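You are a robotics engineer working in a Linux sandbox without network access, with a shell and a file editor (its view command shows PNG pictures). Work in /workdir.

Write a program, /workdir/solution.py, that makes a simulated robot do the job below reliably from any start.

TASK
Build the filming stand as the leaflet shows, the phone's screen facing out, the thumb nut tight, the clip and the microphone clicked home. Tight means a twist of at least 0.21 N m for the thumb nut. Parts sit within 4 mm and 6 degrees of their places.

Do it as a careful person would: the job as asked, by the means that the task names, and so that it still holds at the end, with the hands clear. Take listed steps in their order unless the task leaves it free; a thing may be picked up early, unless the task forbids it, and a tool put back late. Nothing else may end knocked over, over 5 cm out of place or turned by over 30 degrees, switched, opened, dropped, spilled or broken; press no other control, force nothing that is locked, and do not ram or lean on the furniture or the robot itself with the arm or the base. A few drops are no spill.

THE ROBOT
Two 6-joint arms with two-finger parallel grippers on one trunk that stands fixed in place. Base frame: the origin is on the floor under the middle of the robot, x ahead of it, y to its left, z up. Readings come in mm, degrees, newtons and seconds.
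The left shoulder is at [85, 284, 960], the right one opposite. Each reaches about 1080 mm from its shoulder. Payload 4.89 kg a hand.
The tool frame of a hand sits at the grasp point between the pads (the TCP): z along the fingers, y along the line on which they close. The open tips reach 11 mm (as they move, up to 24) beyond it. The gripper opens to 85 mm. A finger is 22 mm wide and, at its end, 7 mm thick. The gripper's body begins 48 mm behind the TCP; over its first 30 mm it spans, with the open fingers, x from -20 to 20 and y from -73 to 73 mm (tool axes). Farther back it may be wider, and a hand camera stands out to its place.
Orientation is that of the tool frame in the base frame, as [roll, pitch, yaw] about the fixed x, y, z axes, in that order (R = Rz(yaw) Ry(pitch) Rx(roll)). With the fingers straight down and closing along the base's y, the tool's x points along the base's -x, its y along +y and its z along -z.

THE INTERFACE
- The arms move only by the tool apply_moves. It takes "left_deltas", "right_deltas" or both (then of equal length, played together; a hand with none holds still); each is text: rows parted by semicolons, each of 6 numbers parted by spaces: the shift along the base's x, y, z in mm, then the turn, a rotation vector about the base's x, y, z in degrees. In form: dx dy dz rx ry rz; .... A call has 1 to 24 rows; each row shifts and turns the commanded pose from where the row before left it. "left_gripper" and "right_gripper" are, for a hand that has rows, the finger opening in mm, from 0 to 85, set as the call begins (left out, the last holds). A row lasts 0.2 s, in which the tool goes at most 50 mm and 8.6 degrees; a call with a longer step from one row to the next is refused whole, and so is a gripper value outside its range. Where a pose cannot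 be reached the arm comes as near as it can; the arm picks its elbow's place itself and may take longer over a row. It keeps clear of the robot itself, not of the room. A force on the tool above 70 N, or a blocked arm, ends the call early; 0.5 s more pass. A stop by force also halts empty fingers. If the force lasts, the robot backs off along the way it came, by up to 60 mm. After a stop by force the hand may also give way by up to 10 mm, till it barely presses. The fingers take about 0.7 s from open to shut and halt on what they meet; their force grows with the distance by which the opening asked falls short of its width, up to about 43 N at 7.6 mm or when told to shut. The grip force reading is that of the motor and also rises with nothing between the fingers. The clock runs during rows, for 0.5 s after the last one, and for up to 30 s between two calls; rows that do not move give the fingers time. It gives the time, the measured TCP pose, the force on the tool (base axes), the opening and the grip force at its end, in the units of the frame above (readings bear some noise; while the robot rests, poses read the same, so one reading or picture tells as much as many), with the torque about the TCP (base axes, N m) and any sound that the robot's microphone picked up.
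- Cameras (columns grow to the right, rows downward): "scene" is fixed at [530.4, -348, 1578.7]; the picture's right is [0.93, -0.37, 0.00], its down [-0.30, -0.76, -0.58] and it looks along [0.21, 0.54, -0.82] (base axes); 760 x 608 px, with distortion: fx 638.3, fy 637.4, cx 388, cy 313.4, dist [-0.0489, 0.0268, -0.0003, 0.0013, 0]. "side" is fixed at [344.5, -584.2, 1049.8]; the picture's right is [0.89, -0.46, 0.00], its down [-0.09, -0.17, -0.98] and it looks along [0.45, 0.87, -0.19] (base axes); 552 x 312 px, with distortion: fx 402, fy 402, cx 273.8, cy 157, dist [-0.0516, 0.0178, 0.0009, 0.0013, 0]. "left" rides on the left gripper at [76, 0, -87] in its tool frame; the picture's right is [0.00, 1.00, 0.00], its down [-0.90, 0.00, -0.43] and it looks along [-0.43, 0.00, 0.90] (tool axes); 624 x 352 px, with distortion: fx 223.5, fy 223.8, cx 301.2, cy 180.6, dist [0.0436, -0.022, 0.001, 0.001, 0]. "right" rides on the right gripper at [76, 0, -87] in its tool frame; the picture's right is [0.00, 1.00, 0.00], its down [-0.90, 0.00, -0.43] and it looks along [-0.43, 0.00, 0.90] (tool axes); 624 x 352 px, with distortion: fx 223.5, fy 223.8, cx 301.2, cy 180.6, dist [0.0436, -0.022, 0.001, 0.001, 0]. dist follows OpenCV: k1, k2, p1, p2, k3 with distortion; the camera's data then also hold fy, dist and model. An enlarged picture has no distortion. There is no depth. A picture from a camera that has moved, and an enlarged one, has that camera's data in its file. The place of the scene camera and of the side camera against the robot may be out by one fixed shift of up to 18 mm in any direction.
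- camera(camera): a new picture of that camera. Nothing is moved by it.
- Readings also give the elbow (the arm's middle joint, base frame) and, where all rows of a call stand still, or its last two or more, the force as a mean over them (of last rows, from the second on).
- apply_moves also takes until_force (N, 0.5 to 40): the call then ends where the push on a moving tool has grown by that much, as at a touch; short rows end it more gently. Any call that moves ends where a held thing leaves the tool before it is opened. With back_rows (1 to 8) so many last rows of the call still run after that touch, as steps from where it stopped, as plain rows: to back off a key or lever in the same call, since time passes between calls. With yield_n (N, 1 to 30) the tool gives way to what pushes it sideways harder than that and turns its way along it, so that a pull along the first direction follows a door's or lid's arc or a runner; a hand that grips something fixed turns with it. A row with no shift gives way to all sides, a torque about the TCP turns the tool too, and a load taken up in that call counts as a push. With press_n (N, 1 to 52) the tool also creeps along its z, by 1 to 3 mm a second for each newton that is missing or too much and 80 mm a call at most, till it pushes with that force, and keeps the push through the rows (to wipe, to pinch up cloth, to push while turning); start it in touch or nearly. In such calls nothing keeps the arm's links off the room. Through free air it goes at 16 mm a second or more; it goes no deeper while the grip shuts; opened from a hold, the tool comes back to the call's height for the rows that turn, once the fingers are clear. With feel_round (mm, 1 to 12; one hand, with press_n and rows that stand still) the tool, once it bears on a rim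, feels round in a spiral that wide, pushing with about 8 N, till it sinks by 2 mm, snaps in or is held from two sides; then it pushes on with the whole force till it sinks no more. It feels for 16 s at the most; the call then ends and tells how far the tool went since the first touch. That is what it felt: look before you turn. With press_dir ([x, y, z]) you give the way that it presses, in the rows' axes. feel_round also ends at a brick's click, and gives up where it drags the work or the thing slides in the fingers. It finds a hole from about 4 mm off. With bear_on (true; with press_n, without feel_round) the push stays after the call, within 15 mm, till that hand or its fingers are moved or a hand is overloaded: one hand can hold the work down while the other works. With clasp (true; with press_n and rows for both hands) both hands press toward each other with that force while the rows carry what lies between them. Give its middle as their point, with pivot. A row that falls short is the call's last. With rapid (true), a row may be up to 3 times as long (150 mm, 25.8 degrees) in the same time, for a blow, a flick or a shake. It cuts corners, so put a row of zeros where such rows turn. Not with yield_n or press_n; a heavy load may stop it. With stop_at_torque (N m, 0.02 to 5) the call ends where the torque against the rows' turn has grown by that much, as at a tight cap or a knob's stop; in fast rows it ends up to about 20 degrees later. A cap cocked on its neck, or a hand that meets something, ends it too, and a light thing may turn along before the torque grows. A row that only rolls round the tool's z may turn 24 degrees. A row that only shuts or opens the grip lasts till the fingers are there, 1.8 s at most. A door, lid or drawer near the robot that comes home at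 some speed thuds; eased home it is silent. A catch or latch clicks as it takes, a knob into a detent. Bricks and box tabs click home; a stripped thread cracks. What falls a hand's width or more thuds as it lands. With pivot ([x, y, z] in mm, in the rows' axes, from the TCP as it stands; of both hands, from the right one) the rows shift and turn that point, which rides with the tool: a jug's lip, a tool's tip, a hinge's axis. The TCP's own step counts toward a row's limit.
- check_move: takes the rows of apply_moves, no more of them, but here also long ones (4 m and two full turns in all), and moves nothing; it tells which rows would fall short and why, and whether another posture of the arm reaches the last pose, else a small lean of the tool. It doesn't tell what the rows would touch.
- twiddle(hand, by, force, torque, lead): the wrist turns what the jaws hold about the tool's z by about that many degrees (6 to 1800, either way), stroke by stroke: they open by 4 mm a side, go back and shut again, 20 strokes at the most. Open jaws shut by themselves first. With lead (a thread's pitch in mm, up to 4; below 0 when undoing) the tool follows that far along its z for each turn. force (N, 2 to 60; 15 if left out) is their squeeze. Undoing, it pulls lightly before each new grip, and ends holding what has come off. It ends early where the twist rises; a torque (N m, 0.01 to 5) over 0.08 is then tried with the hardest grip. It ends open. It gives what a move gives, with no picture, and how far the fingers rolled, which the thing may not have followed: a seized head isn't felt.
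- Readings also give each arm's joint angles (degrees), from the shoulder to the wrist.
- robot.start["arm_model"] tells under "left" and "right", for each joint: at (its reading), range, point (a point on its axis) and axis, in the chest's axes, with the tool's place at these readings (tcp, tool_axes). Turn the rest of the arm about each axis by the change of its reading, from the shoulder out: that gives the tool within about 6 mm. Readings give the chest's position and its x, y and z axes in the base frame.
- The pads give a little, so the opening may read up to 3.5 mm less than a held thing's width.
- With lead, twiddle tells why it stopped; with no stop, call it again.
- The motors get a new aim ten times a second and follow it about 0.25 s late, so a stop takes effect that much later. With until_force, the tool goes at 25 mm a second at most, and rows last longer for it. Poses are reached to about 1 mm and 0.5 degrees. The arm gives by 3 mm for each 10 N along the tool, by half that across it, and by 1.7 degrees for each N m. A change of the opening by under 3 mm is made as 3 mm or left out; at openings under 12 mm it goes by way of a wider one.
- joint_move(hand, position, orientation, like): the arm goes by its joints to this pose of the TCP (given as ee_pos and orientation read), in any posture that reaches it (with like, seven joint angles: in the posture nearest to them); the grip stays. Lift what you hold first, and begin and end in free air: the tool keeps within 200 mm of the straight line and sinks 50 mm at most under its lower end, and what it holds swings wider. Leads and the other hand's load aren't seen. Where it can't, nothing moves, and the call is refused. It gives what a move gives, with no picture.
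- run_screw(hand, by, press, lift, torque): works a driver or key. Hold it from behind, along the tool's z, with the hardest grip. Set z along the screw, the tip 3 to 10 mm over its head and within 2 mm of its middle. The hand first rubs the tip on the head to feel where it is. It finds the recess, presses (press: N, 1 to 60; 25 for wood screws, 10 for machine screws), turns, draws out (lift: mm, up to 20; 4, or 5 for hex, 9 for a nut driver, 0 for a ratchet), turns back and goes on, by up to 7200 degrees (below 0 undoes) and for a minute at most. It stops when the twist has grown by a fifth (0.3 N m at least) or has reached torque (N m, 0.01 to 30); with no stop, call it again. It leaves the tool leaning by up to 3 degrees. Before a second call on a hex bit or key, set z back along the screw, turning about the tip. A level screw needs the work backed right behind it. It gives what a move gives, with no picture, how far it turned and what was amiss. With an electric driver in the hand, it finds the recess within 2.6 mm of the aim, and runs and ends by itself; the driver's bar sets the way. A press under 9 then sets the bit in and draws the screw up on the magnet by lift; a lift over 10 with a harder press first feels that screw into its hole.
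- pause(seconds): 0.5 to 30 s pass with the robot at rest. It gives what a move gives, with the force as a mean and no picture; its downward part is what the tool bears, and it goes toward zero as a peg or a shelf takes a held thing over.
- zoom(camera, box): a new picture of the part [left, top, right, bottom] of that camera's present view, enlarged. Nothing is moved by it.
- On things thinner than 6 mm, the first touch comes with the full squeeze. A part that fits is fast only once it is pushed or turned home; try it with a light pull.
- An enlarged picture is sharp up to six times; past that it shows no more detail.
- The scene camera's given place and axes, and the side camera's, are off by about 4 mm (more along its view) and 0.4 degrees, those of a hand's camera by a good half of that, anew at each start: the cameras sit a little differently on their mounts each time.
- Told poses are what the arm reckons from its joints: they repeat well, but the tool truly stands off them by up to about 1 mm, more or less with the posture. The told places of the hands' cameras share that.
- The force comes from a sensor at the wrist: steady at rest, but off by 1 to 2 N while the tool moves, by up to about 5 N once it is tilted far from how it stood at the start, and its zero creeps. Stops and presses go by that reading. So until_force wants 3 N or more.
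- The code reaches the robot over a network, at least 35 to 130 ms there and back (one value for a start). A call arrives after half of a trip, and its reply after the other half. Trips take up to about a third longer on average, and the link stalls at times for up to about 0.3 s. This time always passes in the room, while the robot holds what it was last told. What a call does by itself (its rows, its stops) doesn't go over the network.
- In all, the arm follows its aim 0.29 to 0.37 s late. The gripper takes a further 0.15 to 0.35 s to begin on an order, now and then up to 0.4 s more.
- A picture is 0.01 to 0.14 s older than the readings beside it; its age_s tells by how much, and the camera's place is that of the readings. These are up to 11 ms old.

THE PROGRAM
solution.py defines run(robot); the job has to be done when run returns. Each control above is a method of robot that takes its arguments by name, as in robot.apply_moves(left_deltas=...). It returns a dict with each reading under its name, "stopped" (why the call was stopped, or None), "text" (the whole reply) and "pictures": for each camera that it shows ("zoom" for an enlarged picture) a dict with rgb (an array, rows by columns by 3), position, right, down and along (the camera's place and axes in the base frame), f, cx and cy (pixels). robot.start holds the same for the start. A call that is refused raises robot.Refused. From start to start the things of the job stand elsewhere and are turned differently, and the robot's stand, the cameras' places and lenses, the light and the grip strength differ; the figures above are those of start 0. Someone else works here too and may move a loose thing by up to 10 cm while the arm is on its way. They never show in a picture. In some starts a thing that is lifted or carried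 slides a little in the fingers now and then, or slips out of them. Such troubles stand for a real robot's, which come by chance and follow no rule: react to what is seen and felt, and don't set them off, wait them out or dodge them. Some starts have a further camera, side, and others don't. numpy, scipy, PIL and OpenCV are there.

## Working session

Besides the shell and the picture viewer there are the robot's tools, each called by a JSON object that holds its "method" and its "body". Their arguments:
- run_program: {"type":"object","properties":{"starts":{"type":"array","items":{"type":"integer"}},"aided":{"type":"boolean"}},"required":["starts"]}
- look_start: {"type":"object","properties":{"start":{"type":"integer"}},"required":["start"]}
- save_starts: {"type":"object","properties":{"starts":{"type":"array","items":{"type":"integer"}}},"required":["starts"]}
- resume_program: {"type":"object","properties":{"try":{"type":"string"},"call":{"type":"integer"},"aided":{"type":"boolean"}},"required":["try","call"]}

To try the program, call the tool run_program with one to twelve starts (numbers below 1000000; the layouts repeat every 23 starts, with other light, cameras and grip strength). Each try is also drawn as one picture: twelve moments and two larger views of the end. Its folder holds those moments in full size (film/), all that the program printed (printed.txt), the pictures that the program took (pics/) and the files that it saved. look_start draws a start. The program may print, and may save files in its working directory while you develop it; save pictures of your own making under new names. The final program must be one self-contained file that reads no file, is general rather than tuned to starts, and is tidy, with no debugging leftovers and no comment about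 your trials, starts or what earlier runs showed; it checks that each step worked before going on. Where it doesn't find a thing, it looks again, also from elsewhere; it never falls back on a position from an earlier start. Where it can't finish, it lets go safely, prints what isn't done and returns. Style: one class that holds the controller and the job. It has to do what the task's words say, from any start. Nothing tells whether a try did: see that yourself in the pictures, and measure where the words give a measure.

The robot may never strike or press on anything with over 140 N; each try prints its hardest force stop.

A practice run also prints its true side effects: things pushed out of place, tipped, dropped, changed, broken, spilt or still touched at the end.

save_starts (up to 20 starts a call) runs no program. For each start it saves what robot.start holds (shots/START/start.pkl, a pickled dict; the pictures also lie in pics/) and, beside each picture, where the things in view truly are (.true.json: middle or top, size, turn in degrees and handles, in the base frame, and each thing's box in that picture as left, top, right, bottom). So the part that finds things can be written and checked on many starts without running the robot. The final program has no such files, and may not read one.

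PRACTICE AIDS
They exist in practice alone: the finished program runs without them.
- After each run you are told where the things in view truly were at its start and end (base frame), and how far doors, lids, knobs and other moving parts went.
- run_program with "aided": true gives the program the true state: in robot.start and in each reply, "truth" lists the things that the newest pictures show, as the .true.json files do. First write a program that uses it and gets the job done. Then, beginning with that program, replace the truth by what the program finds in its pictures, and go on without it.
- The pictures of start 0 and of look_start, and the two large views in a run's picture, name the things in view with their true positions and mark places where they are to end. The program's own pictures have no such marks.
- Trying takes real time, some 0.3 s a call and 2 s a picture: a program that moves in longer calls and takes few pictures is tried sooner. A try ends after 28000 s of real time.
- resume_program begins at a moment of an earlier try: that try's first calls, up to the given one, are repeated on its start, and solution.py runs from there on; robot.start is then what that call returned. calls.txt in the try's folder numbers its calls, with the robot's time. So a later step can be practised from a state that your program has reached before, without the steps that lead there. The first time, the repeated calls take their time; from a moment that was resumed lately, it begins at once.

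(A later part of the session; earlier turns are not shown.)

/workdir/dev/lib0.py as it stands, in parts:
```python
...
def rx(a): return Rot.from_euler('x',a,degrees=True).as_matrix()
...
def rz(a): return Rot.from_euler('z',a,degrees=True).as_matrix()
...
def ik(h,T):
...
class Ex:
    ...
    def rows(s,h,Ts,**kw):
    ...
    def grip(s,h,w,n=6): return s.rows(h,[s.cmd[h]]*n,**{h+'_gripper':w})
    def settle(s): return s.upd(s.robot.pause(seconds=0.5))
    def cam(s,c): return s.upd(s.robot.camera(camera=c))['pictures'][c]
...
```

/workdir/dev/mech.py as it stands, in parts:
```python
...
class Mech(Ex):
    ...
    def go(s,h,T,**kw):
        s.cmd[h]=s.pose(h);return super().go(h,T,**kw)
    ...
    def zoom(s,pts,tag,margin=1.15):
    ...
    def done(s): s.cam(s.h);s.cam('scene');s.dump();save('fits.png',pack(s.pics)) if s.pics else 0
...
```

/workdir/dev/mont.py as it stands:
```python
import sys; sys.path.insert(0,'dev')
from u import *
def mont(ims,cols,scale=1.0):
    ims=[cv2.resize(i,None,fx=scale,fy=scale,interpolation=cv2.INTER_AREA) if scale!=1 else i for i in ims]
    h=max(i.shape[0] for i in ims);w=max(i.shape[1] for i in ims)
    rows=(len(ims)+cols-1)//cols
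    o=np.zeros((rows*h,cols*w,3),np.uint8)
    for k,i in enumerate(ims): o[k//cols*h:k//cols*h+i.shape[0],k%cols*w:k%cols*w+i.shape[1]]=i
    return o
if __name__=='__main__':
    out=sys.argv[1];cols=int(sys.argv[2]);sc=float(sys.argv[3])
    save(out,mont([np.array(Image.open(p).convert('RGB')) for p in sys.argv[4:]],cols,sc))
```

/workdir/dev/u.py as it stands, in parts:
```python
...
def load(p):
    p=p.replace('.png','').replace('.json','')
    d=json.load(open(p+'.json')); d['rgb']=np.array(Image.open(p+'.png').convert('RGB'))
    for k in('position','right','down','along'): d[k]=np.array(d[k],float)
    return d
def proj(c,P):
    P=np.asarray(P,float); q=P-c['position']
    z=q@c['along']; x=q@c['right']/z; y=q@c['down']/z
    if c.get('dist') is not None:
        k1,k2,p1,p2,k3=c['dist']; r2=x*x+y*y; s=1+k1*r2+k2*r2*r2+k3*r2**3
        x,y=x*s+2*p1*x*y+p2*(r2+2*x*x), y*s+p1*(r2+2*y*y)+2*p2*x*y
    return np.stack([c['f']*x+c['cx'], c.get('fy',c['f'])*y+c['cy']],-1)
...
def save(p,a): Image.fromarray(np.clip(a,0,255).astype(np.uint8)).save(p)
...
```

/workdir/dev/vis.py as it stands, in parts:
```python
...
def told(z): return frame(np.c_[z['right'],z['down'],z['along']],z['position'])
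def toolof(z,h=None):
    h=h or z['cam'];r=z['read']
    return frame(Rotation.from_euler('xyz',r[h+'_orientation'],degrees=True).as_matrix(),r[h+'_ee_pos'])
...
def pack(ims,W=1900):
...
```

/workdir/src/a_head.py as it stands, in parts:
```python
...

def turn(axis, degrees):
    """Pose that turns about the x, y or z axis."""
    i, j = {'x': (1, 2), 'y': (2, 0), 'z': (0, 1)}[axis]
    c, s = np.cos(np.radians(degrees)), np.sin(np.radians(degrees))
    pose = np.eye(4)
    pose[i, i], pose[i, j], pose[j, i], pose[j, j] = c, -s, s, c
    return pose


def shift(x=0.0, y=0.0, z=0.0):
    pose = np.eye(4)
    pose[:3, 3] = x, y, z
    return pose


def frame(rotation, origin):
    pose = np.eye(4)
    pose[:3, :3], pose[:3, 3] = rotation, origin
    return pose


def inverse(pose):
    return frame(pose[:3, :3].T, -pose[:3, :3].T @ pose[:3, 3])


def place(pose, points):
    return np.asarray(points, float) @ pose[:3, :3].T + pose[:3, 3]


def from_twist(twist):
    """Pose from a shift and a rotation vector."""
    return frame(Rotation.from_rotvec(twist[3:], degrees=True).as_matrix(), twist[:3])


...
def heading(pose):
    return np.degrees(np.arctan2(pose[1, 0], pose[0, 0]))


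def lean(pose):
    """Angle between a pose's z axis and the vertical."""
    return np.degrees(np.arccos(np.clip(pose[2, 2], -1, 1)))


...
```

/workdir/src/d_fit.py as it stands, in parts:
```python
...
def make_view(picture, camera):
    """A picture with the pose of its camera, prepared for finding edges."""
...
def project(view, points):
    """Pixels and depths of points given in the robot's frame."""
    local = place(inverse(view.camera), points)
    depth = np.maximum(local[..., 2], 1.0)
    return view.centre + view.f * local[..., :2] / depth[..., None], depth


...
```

View /workdir/dev/v.png

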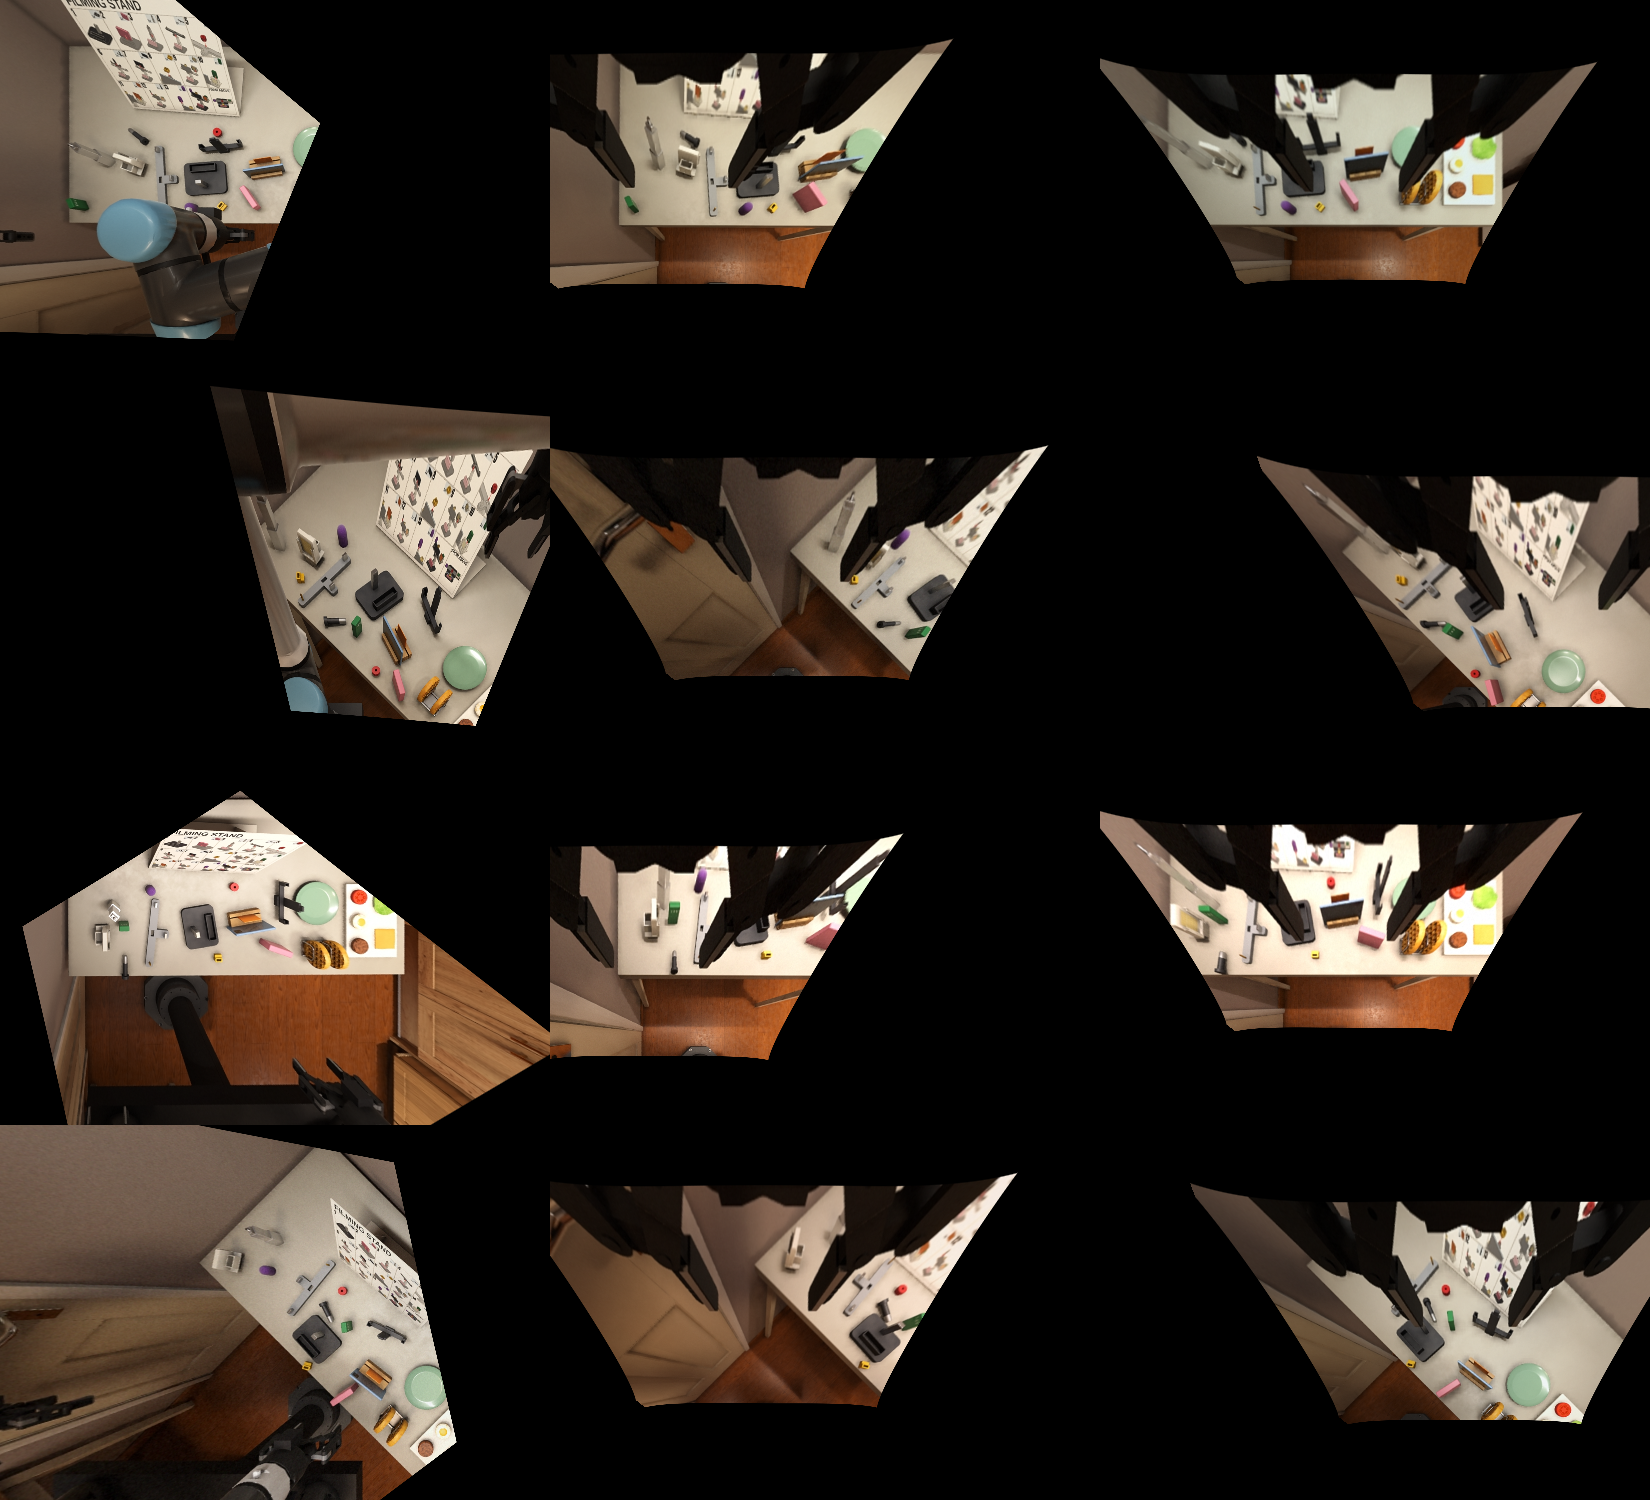

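```bash
cd /workdir; cat > src/e_arm.py <<'E'


# ---------------------------------------------------------------- the arms
# The right arm is described; the left one is its mirror image.

HANDS = ('left', 'right')
SIDE = {'left': np.diag([1.0, -1, 1, 1]), 'right': np.eye(4)}
ARM_FOOT = np.array([60.0, -420, 960])
JOINT_RANGE = np.array([[-150, -60, 14, -55, 22, -168], [150, 100, 152, 262, 158, 168]])
FLANGE = frame([[-1, 0, 0], [0, 0, 1], [0, 1, 0]], (0, 0, 0))
DOWN = turn('y', 180)
HAND_CAMERA = frame(np.c_[(0, 1, 0), (-0.9026, 0, -0.4305), (-0.4305, 0, 0.9026)], (76, 0, -87))


def link_frames(joints):
    """Frames of the right arm's upper arm, forearm, two wrist links and tool."""
    q = np.moveaxis(np.asarray(joints, float), -1, 0)
    upper = shift(*ARM_FOOT) @ turn('z', q[0]) @ turn('y', q[1])
    fore = upper @ shift(z=425) @ turn('y', q[2])
    wrist = fore @ shift(0, 134, 392) @ turn('y', -q[3])
    neck = wrist @ shift(100) @ turn('x', -q[4]) @ FLANGE
    return upper, fore, wrist, neck, neck @ turn('z', q[5]) @ shift(z=242)


def tool_pose(hand, joints):
    return SIDE[hand] @ link_frames(joints)[-1] @ SIDE[hand]


def joints_for(hand, poses):
    """Joint angles of the elbow-up posture; NaN where a pose is out of the arm's range."""
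    poses = SIDE[hand] @ poses @ SIDE[hand]
    wrist = poses[..., :3, 3] - 242 * poses[..., :3, 2] - ARM_FOOT
    radius = np.hypot(wrist[..., 0], wrist[..., 1])
    pan = np.degrees(np.arctan2(wrist[..., 1], wrist[..., 0]) - np.arcsin(134 / radius.clip(135)))
    local = turn('z', -pan) @ poses
    yaw = np.degrees(np.arccos(local[..., 1, 2].clip(-1, 1)))
    pitch = np.degrees(np.arctan2(-local[..., 0, 2], -local[..., 2, 2]))
    roll = heading(inverse(turn('y', pitch) @ turn('x', -yaw) @ FLANGE) @ local)
    out = np.sqrt((radius ** 2 - 134 ** 2).clip(0)) - 100 * np.cos(np.radians(pitch))
    up = wrist[..., 2] + 100 * np.sin(np.radians(pitch))
    bend = np.arccos(((out ** 2 + up ** 2 - 425 ** 2 - 392 ** 2) / (2 * 425 * 392)).clip(-1, 1))
    lift = np.degrees(np.arctan2(out, up) - np.arctan2(392 * np.sin(bend), 425 + 392 * np.cos(bend)))
    joints = np.stack([pan, lift, np.degrees(bend), lift + np.degrees(bend) - pitch, yaw, roll], -1)
    valid = ((joints > JOINT_RANGE[0]) & (joints < JOINT_RANGE[1])).all(-1) & (radius > 200)
    return np.where(valid[..., None], joints, np.nan)


def beads(start, end, radius, count):
    """Rows of (x, y, z, radius): balls along a line."""
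    return np.c_[np.linspace(start, end, count), np.full(count, radius)]


LINK_BALLS = (
    np.vstack([beads((0, 0, 0), (0, 150, 0), 66, 3), beads((0, 138, 70), (0, 138, 360), 52, 6),
               beads((0, 150, 425), (0, 0, 425), 66, 4)]),
    np.vstack([beads((0, 7, 70), (0, 7, 340), 46, 6), beads((0, -16, 392), (0, 70, 392), 46, 4)]),
    beads((-20, 0, 0), (50, 0, 0), 46, 3),
    np.vstack([beads((0, 0, -20), (0, 0, 76), 46, 4), beads((0, 0, 110), (0, 0, 146), 47, 2)]))


def tip_reach(width):
    """How far the fingertips reach beyond the tool's origin at an opening."""
    return 24.2 - 57.3 + np.sqrt(57.3 ** 2 - (width / 2 - 5.5) ** 2)


def hand_balls(width):
    """Balls that fill the fingers, their links and the camera, in the tool's frame."""
    y, tip = width / 2, tip_reach(width)
    knuckle = (55 + 7 * width / 85, -63 - 24 * width / 85)
    finger = [beads((x, y + 3.5, tip - 3.5), (x, y + 3.5, tip - 36), 3.6, 6) for x in (-7.6, 0, 7.6)]
    for x in (-6, 6):
        finger += [beads((x, y + 8, tip - 24), (x, y + 24, tip - 50), 7.5, 4),
                   beads((x, y + 24, tip - 52), (x, *knuckle), 8.5, 4),
                   beads((2 * x, y + 7.7, tip - 45), (2 * x, 13, -77), 8, 5)]
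    finger = np.vstack(finger)
    return np.vstack([finger, finger * [1, -1, 1, 1], beads((0, -40, -85), (0, 40, -85), 20, 4),
                      beads((45, 0, -125), (70, 0, -112), 16, 2), [[82, 0, -99, 33]]])


def arm_balls(hand, joints, tool_balls):
    """Centres (per posture) and radii of the balls of a whole arm, the tool's coming last."""
    groups = (*LINK_BALLS, tool_balls * [1, SIDE[hand][1, 1], 1, 1])
    centres = [place(link, balls[:, :3]) for link, balls in zip(link_frames(joints), groups)]
    return np.concatenate(centres, -2) * np.diag(SIDE[hand])[:3], np.vstack(groups)[:, 3]
E
python - <<'E'
s=open('src/a_head.py').read()
a=s.index("def turn(");b=s.index("def from_twist")
s=s[:a]+'''def turn(axis, degrees):
    """Pose (or stack of poses) that turns about the x, y or z axis."""
    i, j = {'x': (1, 2), 'y': (2, 0), 'z': (0, 1)}[axis]
    c, s = np.cos(np.radians(degrees)), np.sin(np.radians(degrees))
    pose = np.tile(np.eye(4), np.shape(degrees) + (1, 1))
    pose[..., i, i], pose[..., i, j], pose[..., j, i], pose[..., j, j] = c, -s, s, c
    return pose


def shift(x=0.0, y=0.0, z=0.0):
    origin = np.stack(np.broadcast_arrays(x, y, z), -1)
    return frame(np.eye(3), origin)


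def frame(rotation, origin):
    pose = np.tile(np.eye(4), np.shape(origin)[:-1] + (1, 1))
    pose[..., :3, :3], pose[..., :3, 3] = rotation, origin
    return pose


def inverse(pose):
    back = pose[..., :3, :3].swapaxes(-1, -2)
    return frame(back, -(back @ pose[..., :3, 3:])[..., 0])


def place(pose, points):
    """Points moved by a pose, or by each of a stack of poses."""
    origin = pose[:3, 3] if pose.ndim == 2 else pose[..., None, :3, 3]
    return np.asarray(points, float) @ pose[..., :3, :3].swapaxes(-1, -2) + origin


'''+s[b:]
s=s.replace("np.arctan2(pose[1, 0], pose[0, 0])","np.arctan2(pose[..., 1, 0], pose[..., 0, 0])").replace("np.clip(pose[2, 2], -1, 1)","np.clip(pose[..., 2, 2], -1, 1)")
open('src/a_head.py','w').write(s)
E
cat > dev/t3.py <<'E'
from vis import *
import u
out=[]
for s,c in((0,'scene'),(1,'scene'),(7,'scene'),(3,'side'),(0,'side'),(9,'scene')):
    st=pickle.load(open(f'/workdir/shots/{s}/start.pkl','rb'))
    if c not in st['pictures']: continue
    p=dict(st['pictures'][c]);im=(255*(p['rgb']/255.)**.6).astype(np.uint8)
    for k in('position','right','down','along'): p[k]=np.array(p[k])
    for h in HANDS:
        T=frame(Rotation.from_euler('xyz',st[h+'_orientation'],degrees=True).as_matrix(),st[h+'_ee_pos']);q=joints_for(h,T);print(q,st[h+'_joint angles'],np.abs(tool_pose(h,q)-T).max())
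        C,R=arm_balls(h,q,hand_balls(85))
        for cc,r in zip(C,R):
            z=(cc-p['position'])@p['along']
            if z>100 and np.linalg.norm(cc-p['position'])/z<1.5: cv2.circle(im,tuple(u.proj(p,cc).astype(int)),int(round(r*p['f']/z)),(0,255,0),1)
    out.append(im)
save('v.png',pack(out,W=2300))
E
cd dev; python t3.py | tail -4
```

```text
[-10.25  -3.11 101.39  98.26  89.9  -10.25] [-10.2, -3.1, 0.0, 101.4, 98.2, 89.9, -10.3] 1.3118846287074604e-16
[ 17.41   9.62  94.64 104.26  90.    17.41] [17.4, 9.6, 0.0, 94.6, 104.3, 90.0, 17.4] 1.1368683772161603e-13
[23.98 16.19 83.45 99.64 90.   23.98] [24.0, 16.2, 0.0, 83.5, 99.7, 90.0, 24.0] 2.842170943040401e-14
[-35.39  -6.78 107.97 101.18  90.   -35.39] [-35.4, -6.8, 0.0, 108.0, 101.2, 90.0, -35.4] 5.684341886080802e-14
```

View /workdir/dev/v.png

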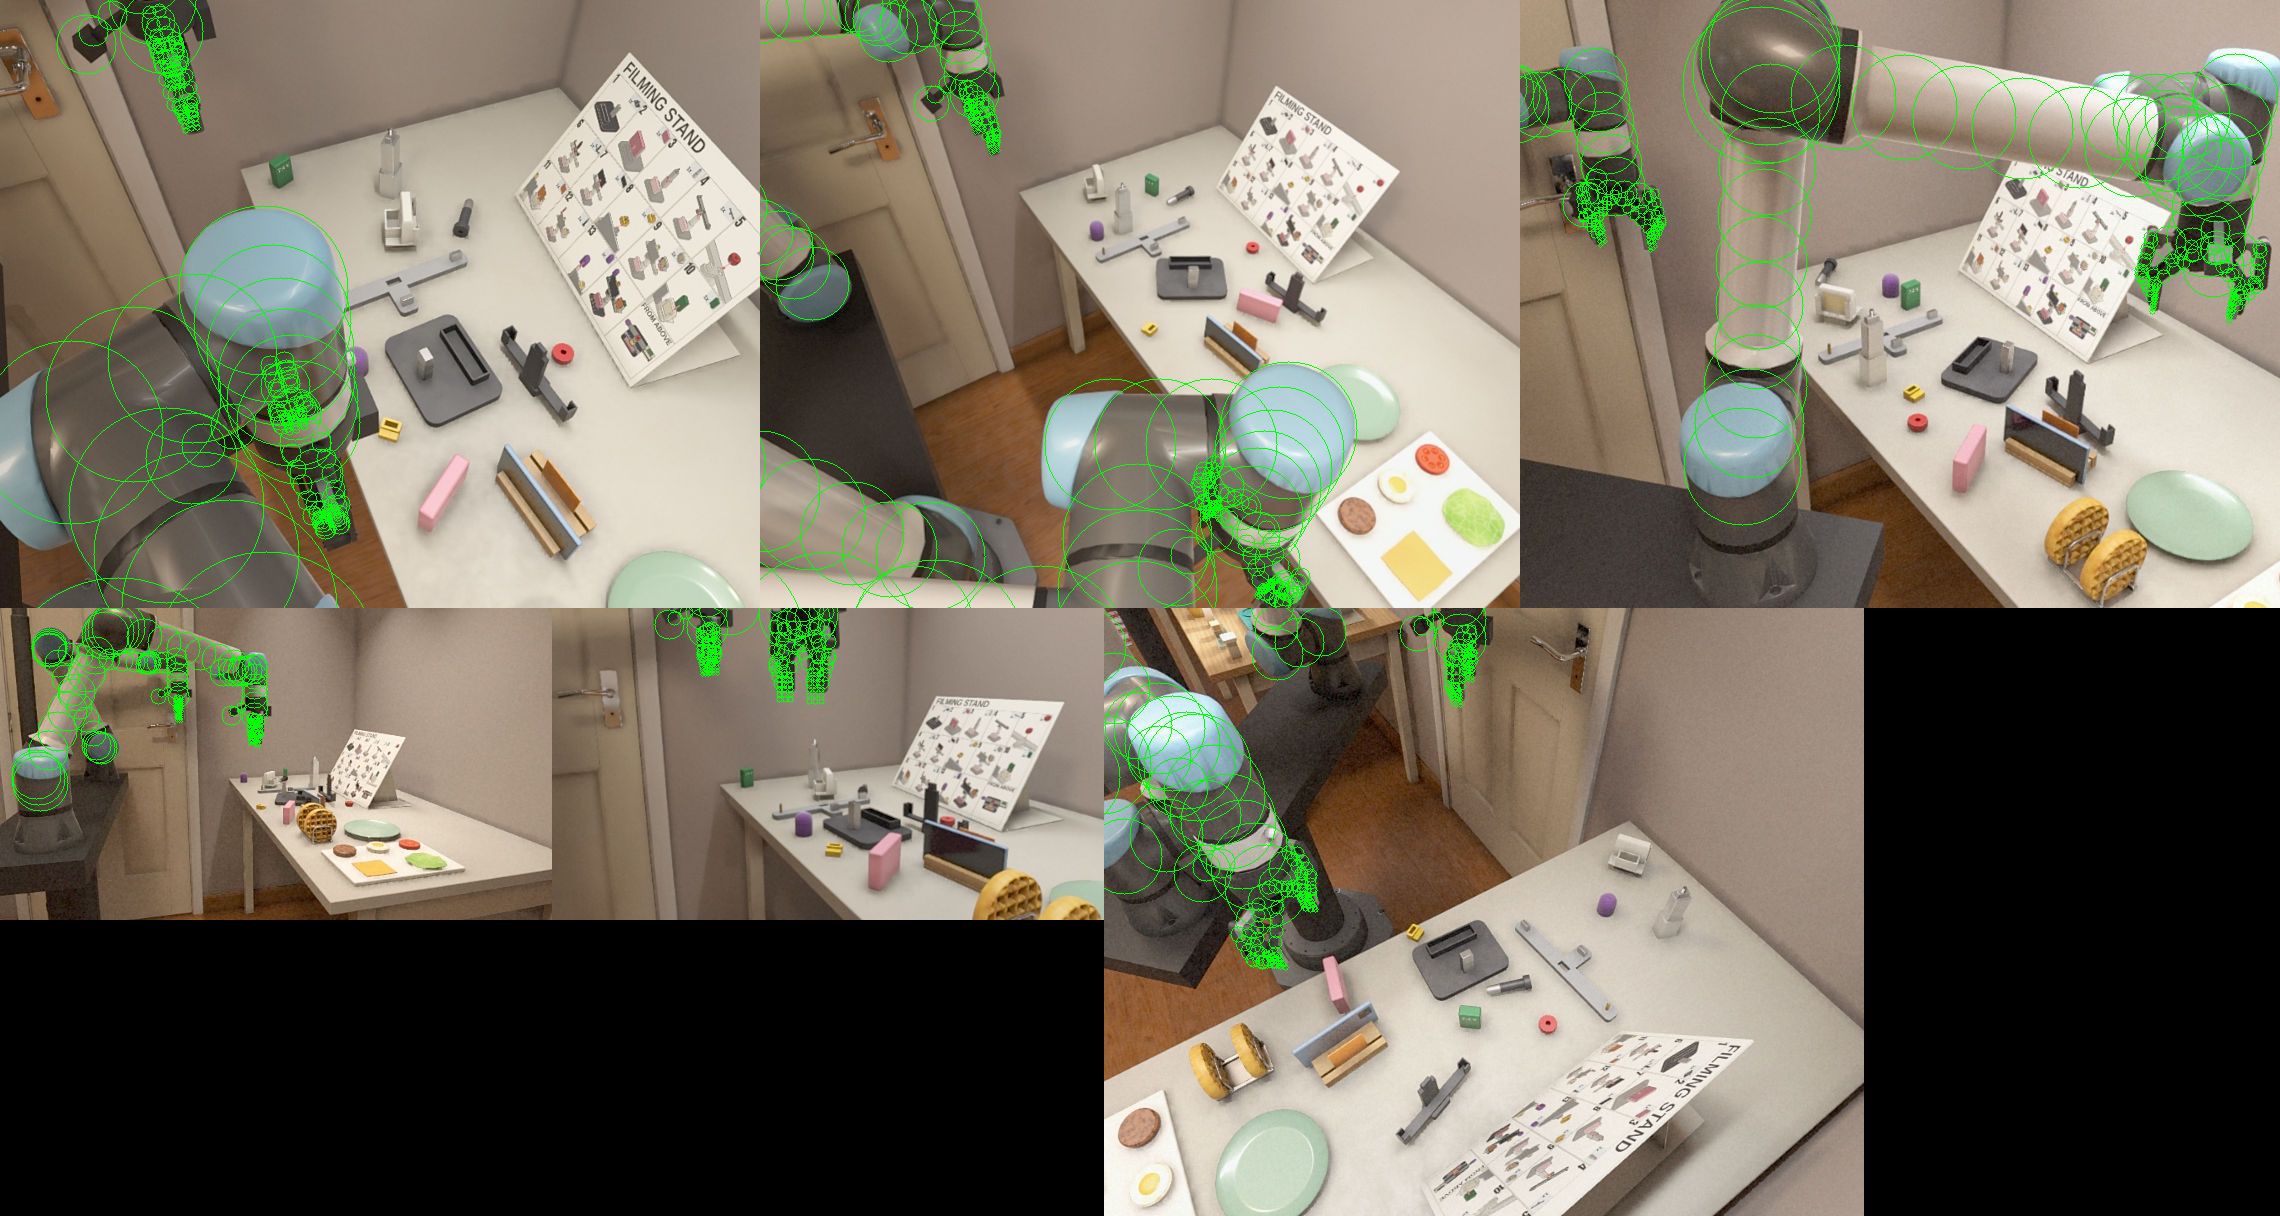

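```bash
cd /workdir; cat > solution.py <<'E'
import sys; sys.path.insert(0,'/workdir/dev')
from mech import *
def run(robot):
    e=Mech(robot); e.h='left'
    try:
        # left camera looks level toward -y at the right gripper
        C=frame(np.c_[[-1,0,0],[0,0,-1],[0,-1,0]],[560,300,1130])@turn('z',180)
        T=C@inverse(Kn);print(ik('left',T),T[:3,3]);e.go('left',T)
        for a,w in((0,85),(0,30),(-90,30),(-90,85),(-90,3),(90,30)):
            e.go('right',frame(DOWN@lib0.rz(a),[560,-127,1040]));e.grip('right',w,6);e.settle()
            e.zoom(np.array([[560,-127,1010],[560,-127,1360]]),('g',a,w),1.0)
        e.go('right',frame(DOWN,[560,-327,1040]))
        T=frame(lib0.rx(35)@DOWN,[750,540,1000]);print(ik('left',T));e.go('left',frame(DOWN,[600,300,1100]));e.go('left',T);e.grip('left',0)
        e.cam('left');e.cmd['left']=e.pose('left')
        r=e.rows('left',[shift(0,10*i,0)@e.cmd['left'] for i in range(1,19)],until_force=4);print(r['left_ee_pos'],r['left_orientation'],place(e.pose('left'),[0,0,24]))
    finally: e.done()
E
```

```text
(no output)
```

{"method": "run_program", "body": {"starts": [0], "aided": true}}

```text
start 0: the program ran to its end; ended at 56 s after 33 calls; force stops 0; side effects: none; picture: runs/014_start0/film.png
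truly, at the start (base frame, mm): filming stand base middle [780.0, 81.0, 775.0], turned 95.0 degrees; power bank middle [698.0, -100.0, 770.0], turned -146.0 degrees; stand pole middle [850.0, 466.0, 812.0], turned 47.0 degrees; cross bar middle [775.0, 233.0, 757.0], turned 4.0 degrees; phone cradle middle [897.0, 12.0, 794.0], turned 97.0 degrees; phone middle [800.0, -157.0, 781.0], turned -81.0 degrees; video light middle [825.0, 355.0, 777.0], turned 71.0 degrees; light battery middle [672.0, 562.0, 768.0], turned -156.0 degrees; warm filter middle [838.0, -151.0, 777.0], turned -81.0 degrees; foam windscreen middle [663.0, 131.0, 763.0], turned -74.0 degrees; thumb nut middle [959.0, 35.0, 748.0], turned -56.0 degrees; phone clip middle [671.0, 17.0, 748.0], turned -40.0 degrees; microphone middle [945.0, 347.0, 752.0], turned 53.0 degrees; cheese waffle middle [714.0, -311.0, 789.0]; cheese waffle middle [714.0, -377.0, 789.0]; door lever middle [289.0, 672.0, 1021.0], turned to -0.0 degrees (shut 0.0, open 40.0)
truly, at the end (base frame, mm): filming stand base middle [780.0, 81.0, 775.0], turned 95.0 degrees; power bank middle [698.0, -100.0, 770.0], turned -146.0 degrees; stand pole middle [850.0, 466.0, 812.0], turned 47.0 degrees; cross bar middle [775.0, 233.0, 757.0], turned 4.0 degrees; phone cradle middle [897.0, 12.0, 794.0], turned 97.0 degrees; phone middle [800.0, -157.0, 781.0], turned -81.0 degrees; video light middle [825.0, 355.0, 777.0], turned 71.0 degrees; light battery middle [672.0, 562.0, 768.0], turned -156.0 degrees; warm filter middle [838.0, -151.0, 777.0], turned -81.0 degrees; foam windscreen middle [663.0, 131.0, 763.0], turned -74.0 degrees; thumb nut middle [959.0, 35.0, 748.0], turned -56.0 degrees; phone clip middle [671.0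, 17.0, 748.0], turned -40.0 degrees; microphone middle [945.0, 347.0, 752.0], turned 53.0 degrees; cheese waffle middle [714.0, -311.0, 789.0]; cheese waffle middle [714.0, -377.0, 789.0]; waffle stand middle [715.0, -345.0, 766.0], turned -90.0 degrees
truly, parts that move: door lever turns from 0 (shut) to 40 (open) degrees: -0 at the start, -0 to -0 on the way, -0 at the end
[ -14.07    1.06   99.85   73.9    28.89 -120.21] [ 560.    188.76 1161.14]
[ -9.63  29.96  81.21 117.86 124.44 -11.71]
STOPPED stopped in row 10 (left hand): the force on the tool changed by as much as was asked; the 
[750.0, 630.3, 999.5] [145.3, -0.2, -179.9] [749.91 643.96 979.77]
```

```bash
cd /workdir; cat > dev/t3.py <<'E'
from vis import *
out=[]
for z in pickle.load(open('/workdir/runs/014_start0/log.pkl','rb')):
    v=make_view(z,told(z));im=cv2.resize((255*(z['rgb']/255.)**.45).astype(np.uint8),None,fx=2,fy=2,interpolation=cv2.INTER_CUBIC)
    T=toolof(z,'right');C,R=arm_balls('right',joints_for('right',T),hand_balls(z['read']['right_width']));uv,d=project(v,C)
    m=np.zeros(im.shape[:2],np.uint8)
    for a,r,dd in zip(uv,R,d):
        if dd>100: cv2.circle(m,tuple(((a+.5)*2*16).astype(int)),int(round(2*16*r*v.f/dd)),255,-1,8,4)
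    cv2.drawContours(im,cv2.findContours(m,cv2.RETR_LIST,cv2.CHAIN_APPROX_NONE)[0],-1,(0,255,0),1)
    out.append(im[::-1,::-1][:,470:800])
print(v.f*2/d[-1])
save('v.png',pack(out,W=2300))
E
cd dev; python t3.py | tail -4
```

```text
2.4806430421842247
```

View /workdir/dev/v.png

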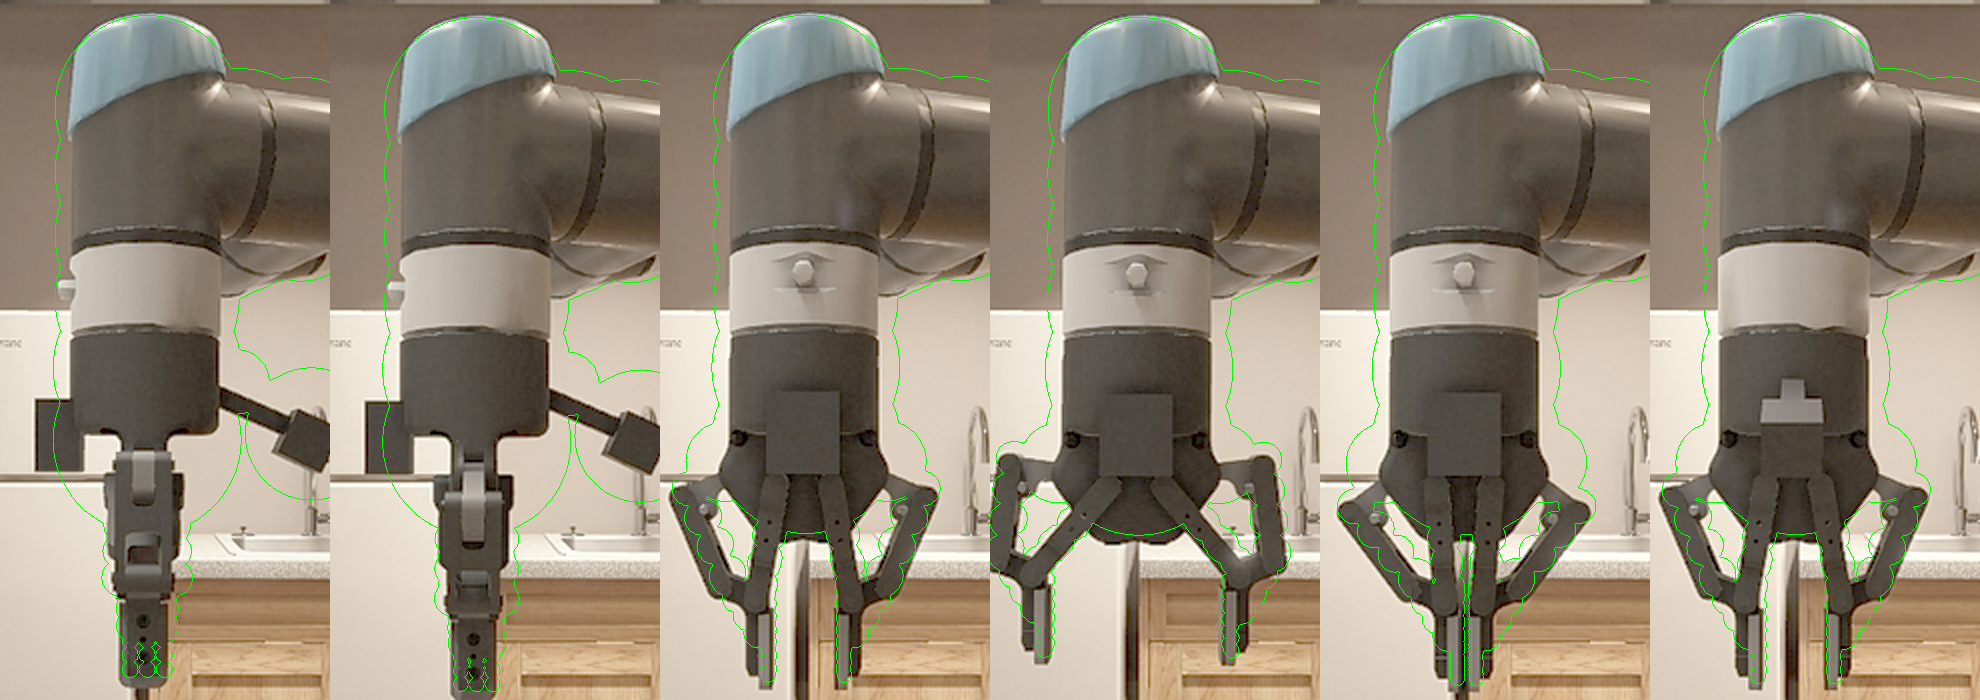

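```bash
cd /workdir; python - <<'E'
s=open('src/e_arm.py').read()
a=s.index("LINK_BALLS = (");b=s.index("def tip_reach")
s=s[:a]+'''LINK_BALLS = (
    np.vstack([beads((0, 0, 0), (0, 160, 0), 66, 3), beads((0, 138, 70), (0, 138, 360), 52, 6),
               beads((0, 160, 425), (0, -5, 425), 66, 4)]),
    np.vstack([beads((0, 7, 70), (0, 7, 340), 46, 6), beads((0, -24, 392), (0, 70, 392), 45, 4)]),
    beads((-28, 0, 0), (50, 0, 0), 45, 3),
    beads((0, 0, -26), (0, 0, 130), 42, 7))


'''+s[b:]
a=s.index("    finger = [beads");b=s.index("def arm_balls")
s=s[:a]+'''    finger = [beads((-7.6, y + 3.5, tip - 3.5), (7.6, y + 3.5, tip - 3.5), 3.5, 4),
              beads((-6, y + 10, tip - 10), (6, y + 10, tip - 10), 4, 3)]
    for x in (-1, 1):
        finger += [beads((7.6 * x, y + 3.5, tip - 11), (7.6 * x, y + 3.5, tip - 34), 3.5, 4),
                   beads((4 * x, y + 7.5, tip - 19), (4 * x, y + 7.5, tip - 31), 7, 2),
                   beads((6 * x, y + 15, tip - 46), (6 * x, y + 25, tip - 50), 8, 2),
                   beads((4 * x, y + 27, tip - 60), (4 * x, *knuckle), 9, 3),
                   beads((12 * x, y + 7.7, tip - 44), (12 * x, 13, -77), 7.5, 5)]
    finger = np.vstack(finger)
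    return np.vstack([finger, finger * [1, -1, 1, 1], beads((0, -24, -76), (0, 24, -76), 21, 2),
                      beads((0, -10, -64), (0, 10, -64), 17, 2), beads((-42, -7, -95), (-42, 7, -95), 20, 2),
                      [[52, 0, -110, 12], [80, 0, -96, 24]]])


'''+s[b:]
open('src/e_arm.py','w').write(s)
E
cat > dev/t4.py <<'E'
from vis import *
L=pickle.load(open('/workdir/runs/010_start2/log.pkl','rb'))
print(L[-1]['truth']['leaflet'],L[-1]['truth']['rest'])
for k,v in L[-1]['truth'].items():
    if k not in SHAPES: print(k,v['centre'],v.get('size'),v.get('yaw'))
E
cd dev; python t4.py; ls /workdir/runs/013_start2/pics; python - <<'E'
import json,glob
for s in range(12):
    for f in glob.glob(f'/workdir/shots/{s}/pics/*.true.json'):
        for t in json.load(open(f))['things']:
            if t['name'] in('leaflet',): print(s,t)
E
```

```text
{'name': 'leaflet', 'centre': [813.0, -822.0, 873.0], 'size': [420.0, 193.0, 265.0], 'yaw': -134.0, 'tilt': 0, 'foot_top_z': [740.0, 1005.0]} {'name': 'slotted wooden rest', 'centre': [407.0, -684.0, 751.0], 'size': [120.0, 70.0, 22.0], 'yaw': -153.0, 'tilt': 0, 'foot_top_z': [740.0, 762.0]}
door lever [609.0, 200.0, 1021.0] None None
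leaflet [813.0, -822.0, 873.0] [420.0, 193.0, 265.0] -134.0
cheese waffle [214.0, -796.0, 789.0] None None
waffle stand [191.0, -820.0, 766.0] [100.0, 64.0, 52.0] -135.0
000_left.json
000_left.png
000_right.json
000_right.png
000_scene.json
000_scene.png
000_side.json
000_side.png
002_right.json
002_right.png
003_scene.json
003_scene.png
008_zoom.json
008_zoom.png
037_zoom.json
037_zoom.png
047_right.json
047_right.png
048_scene.json
048_scene.png
```

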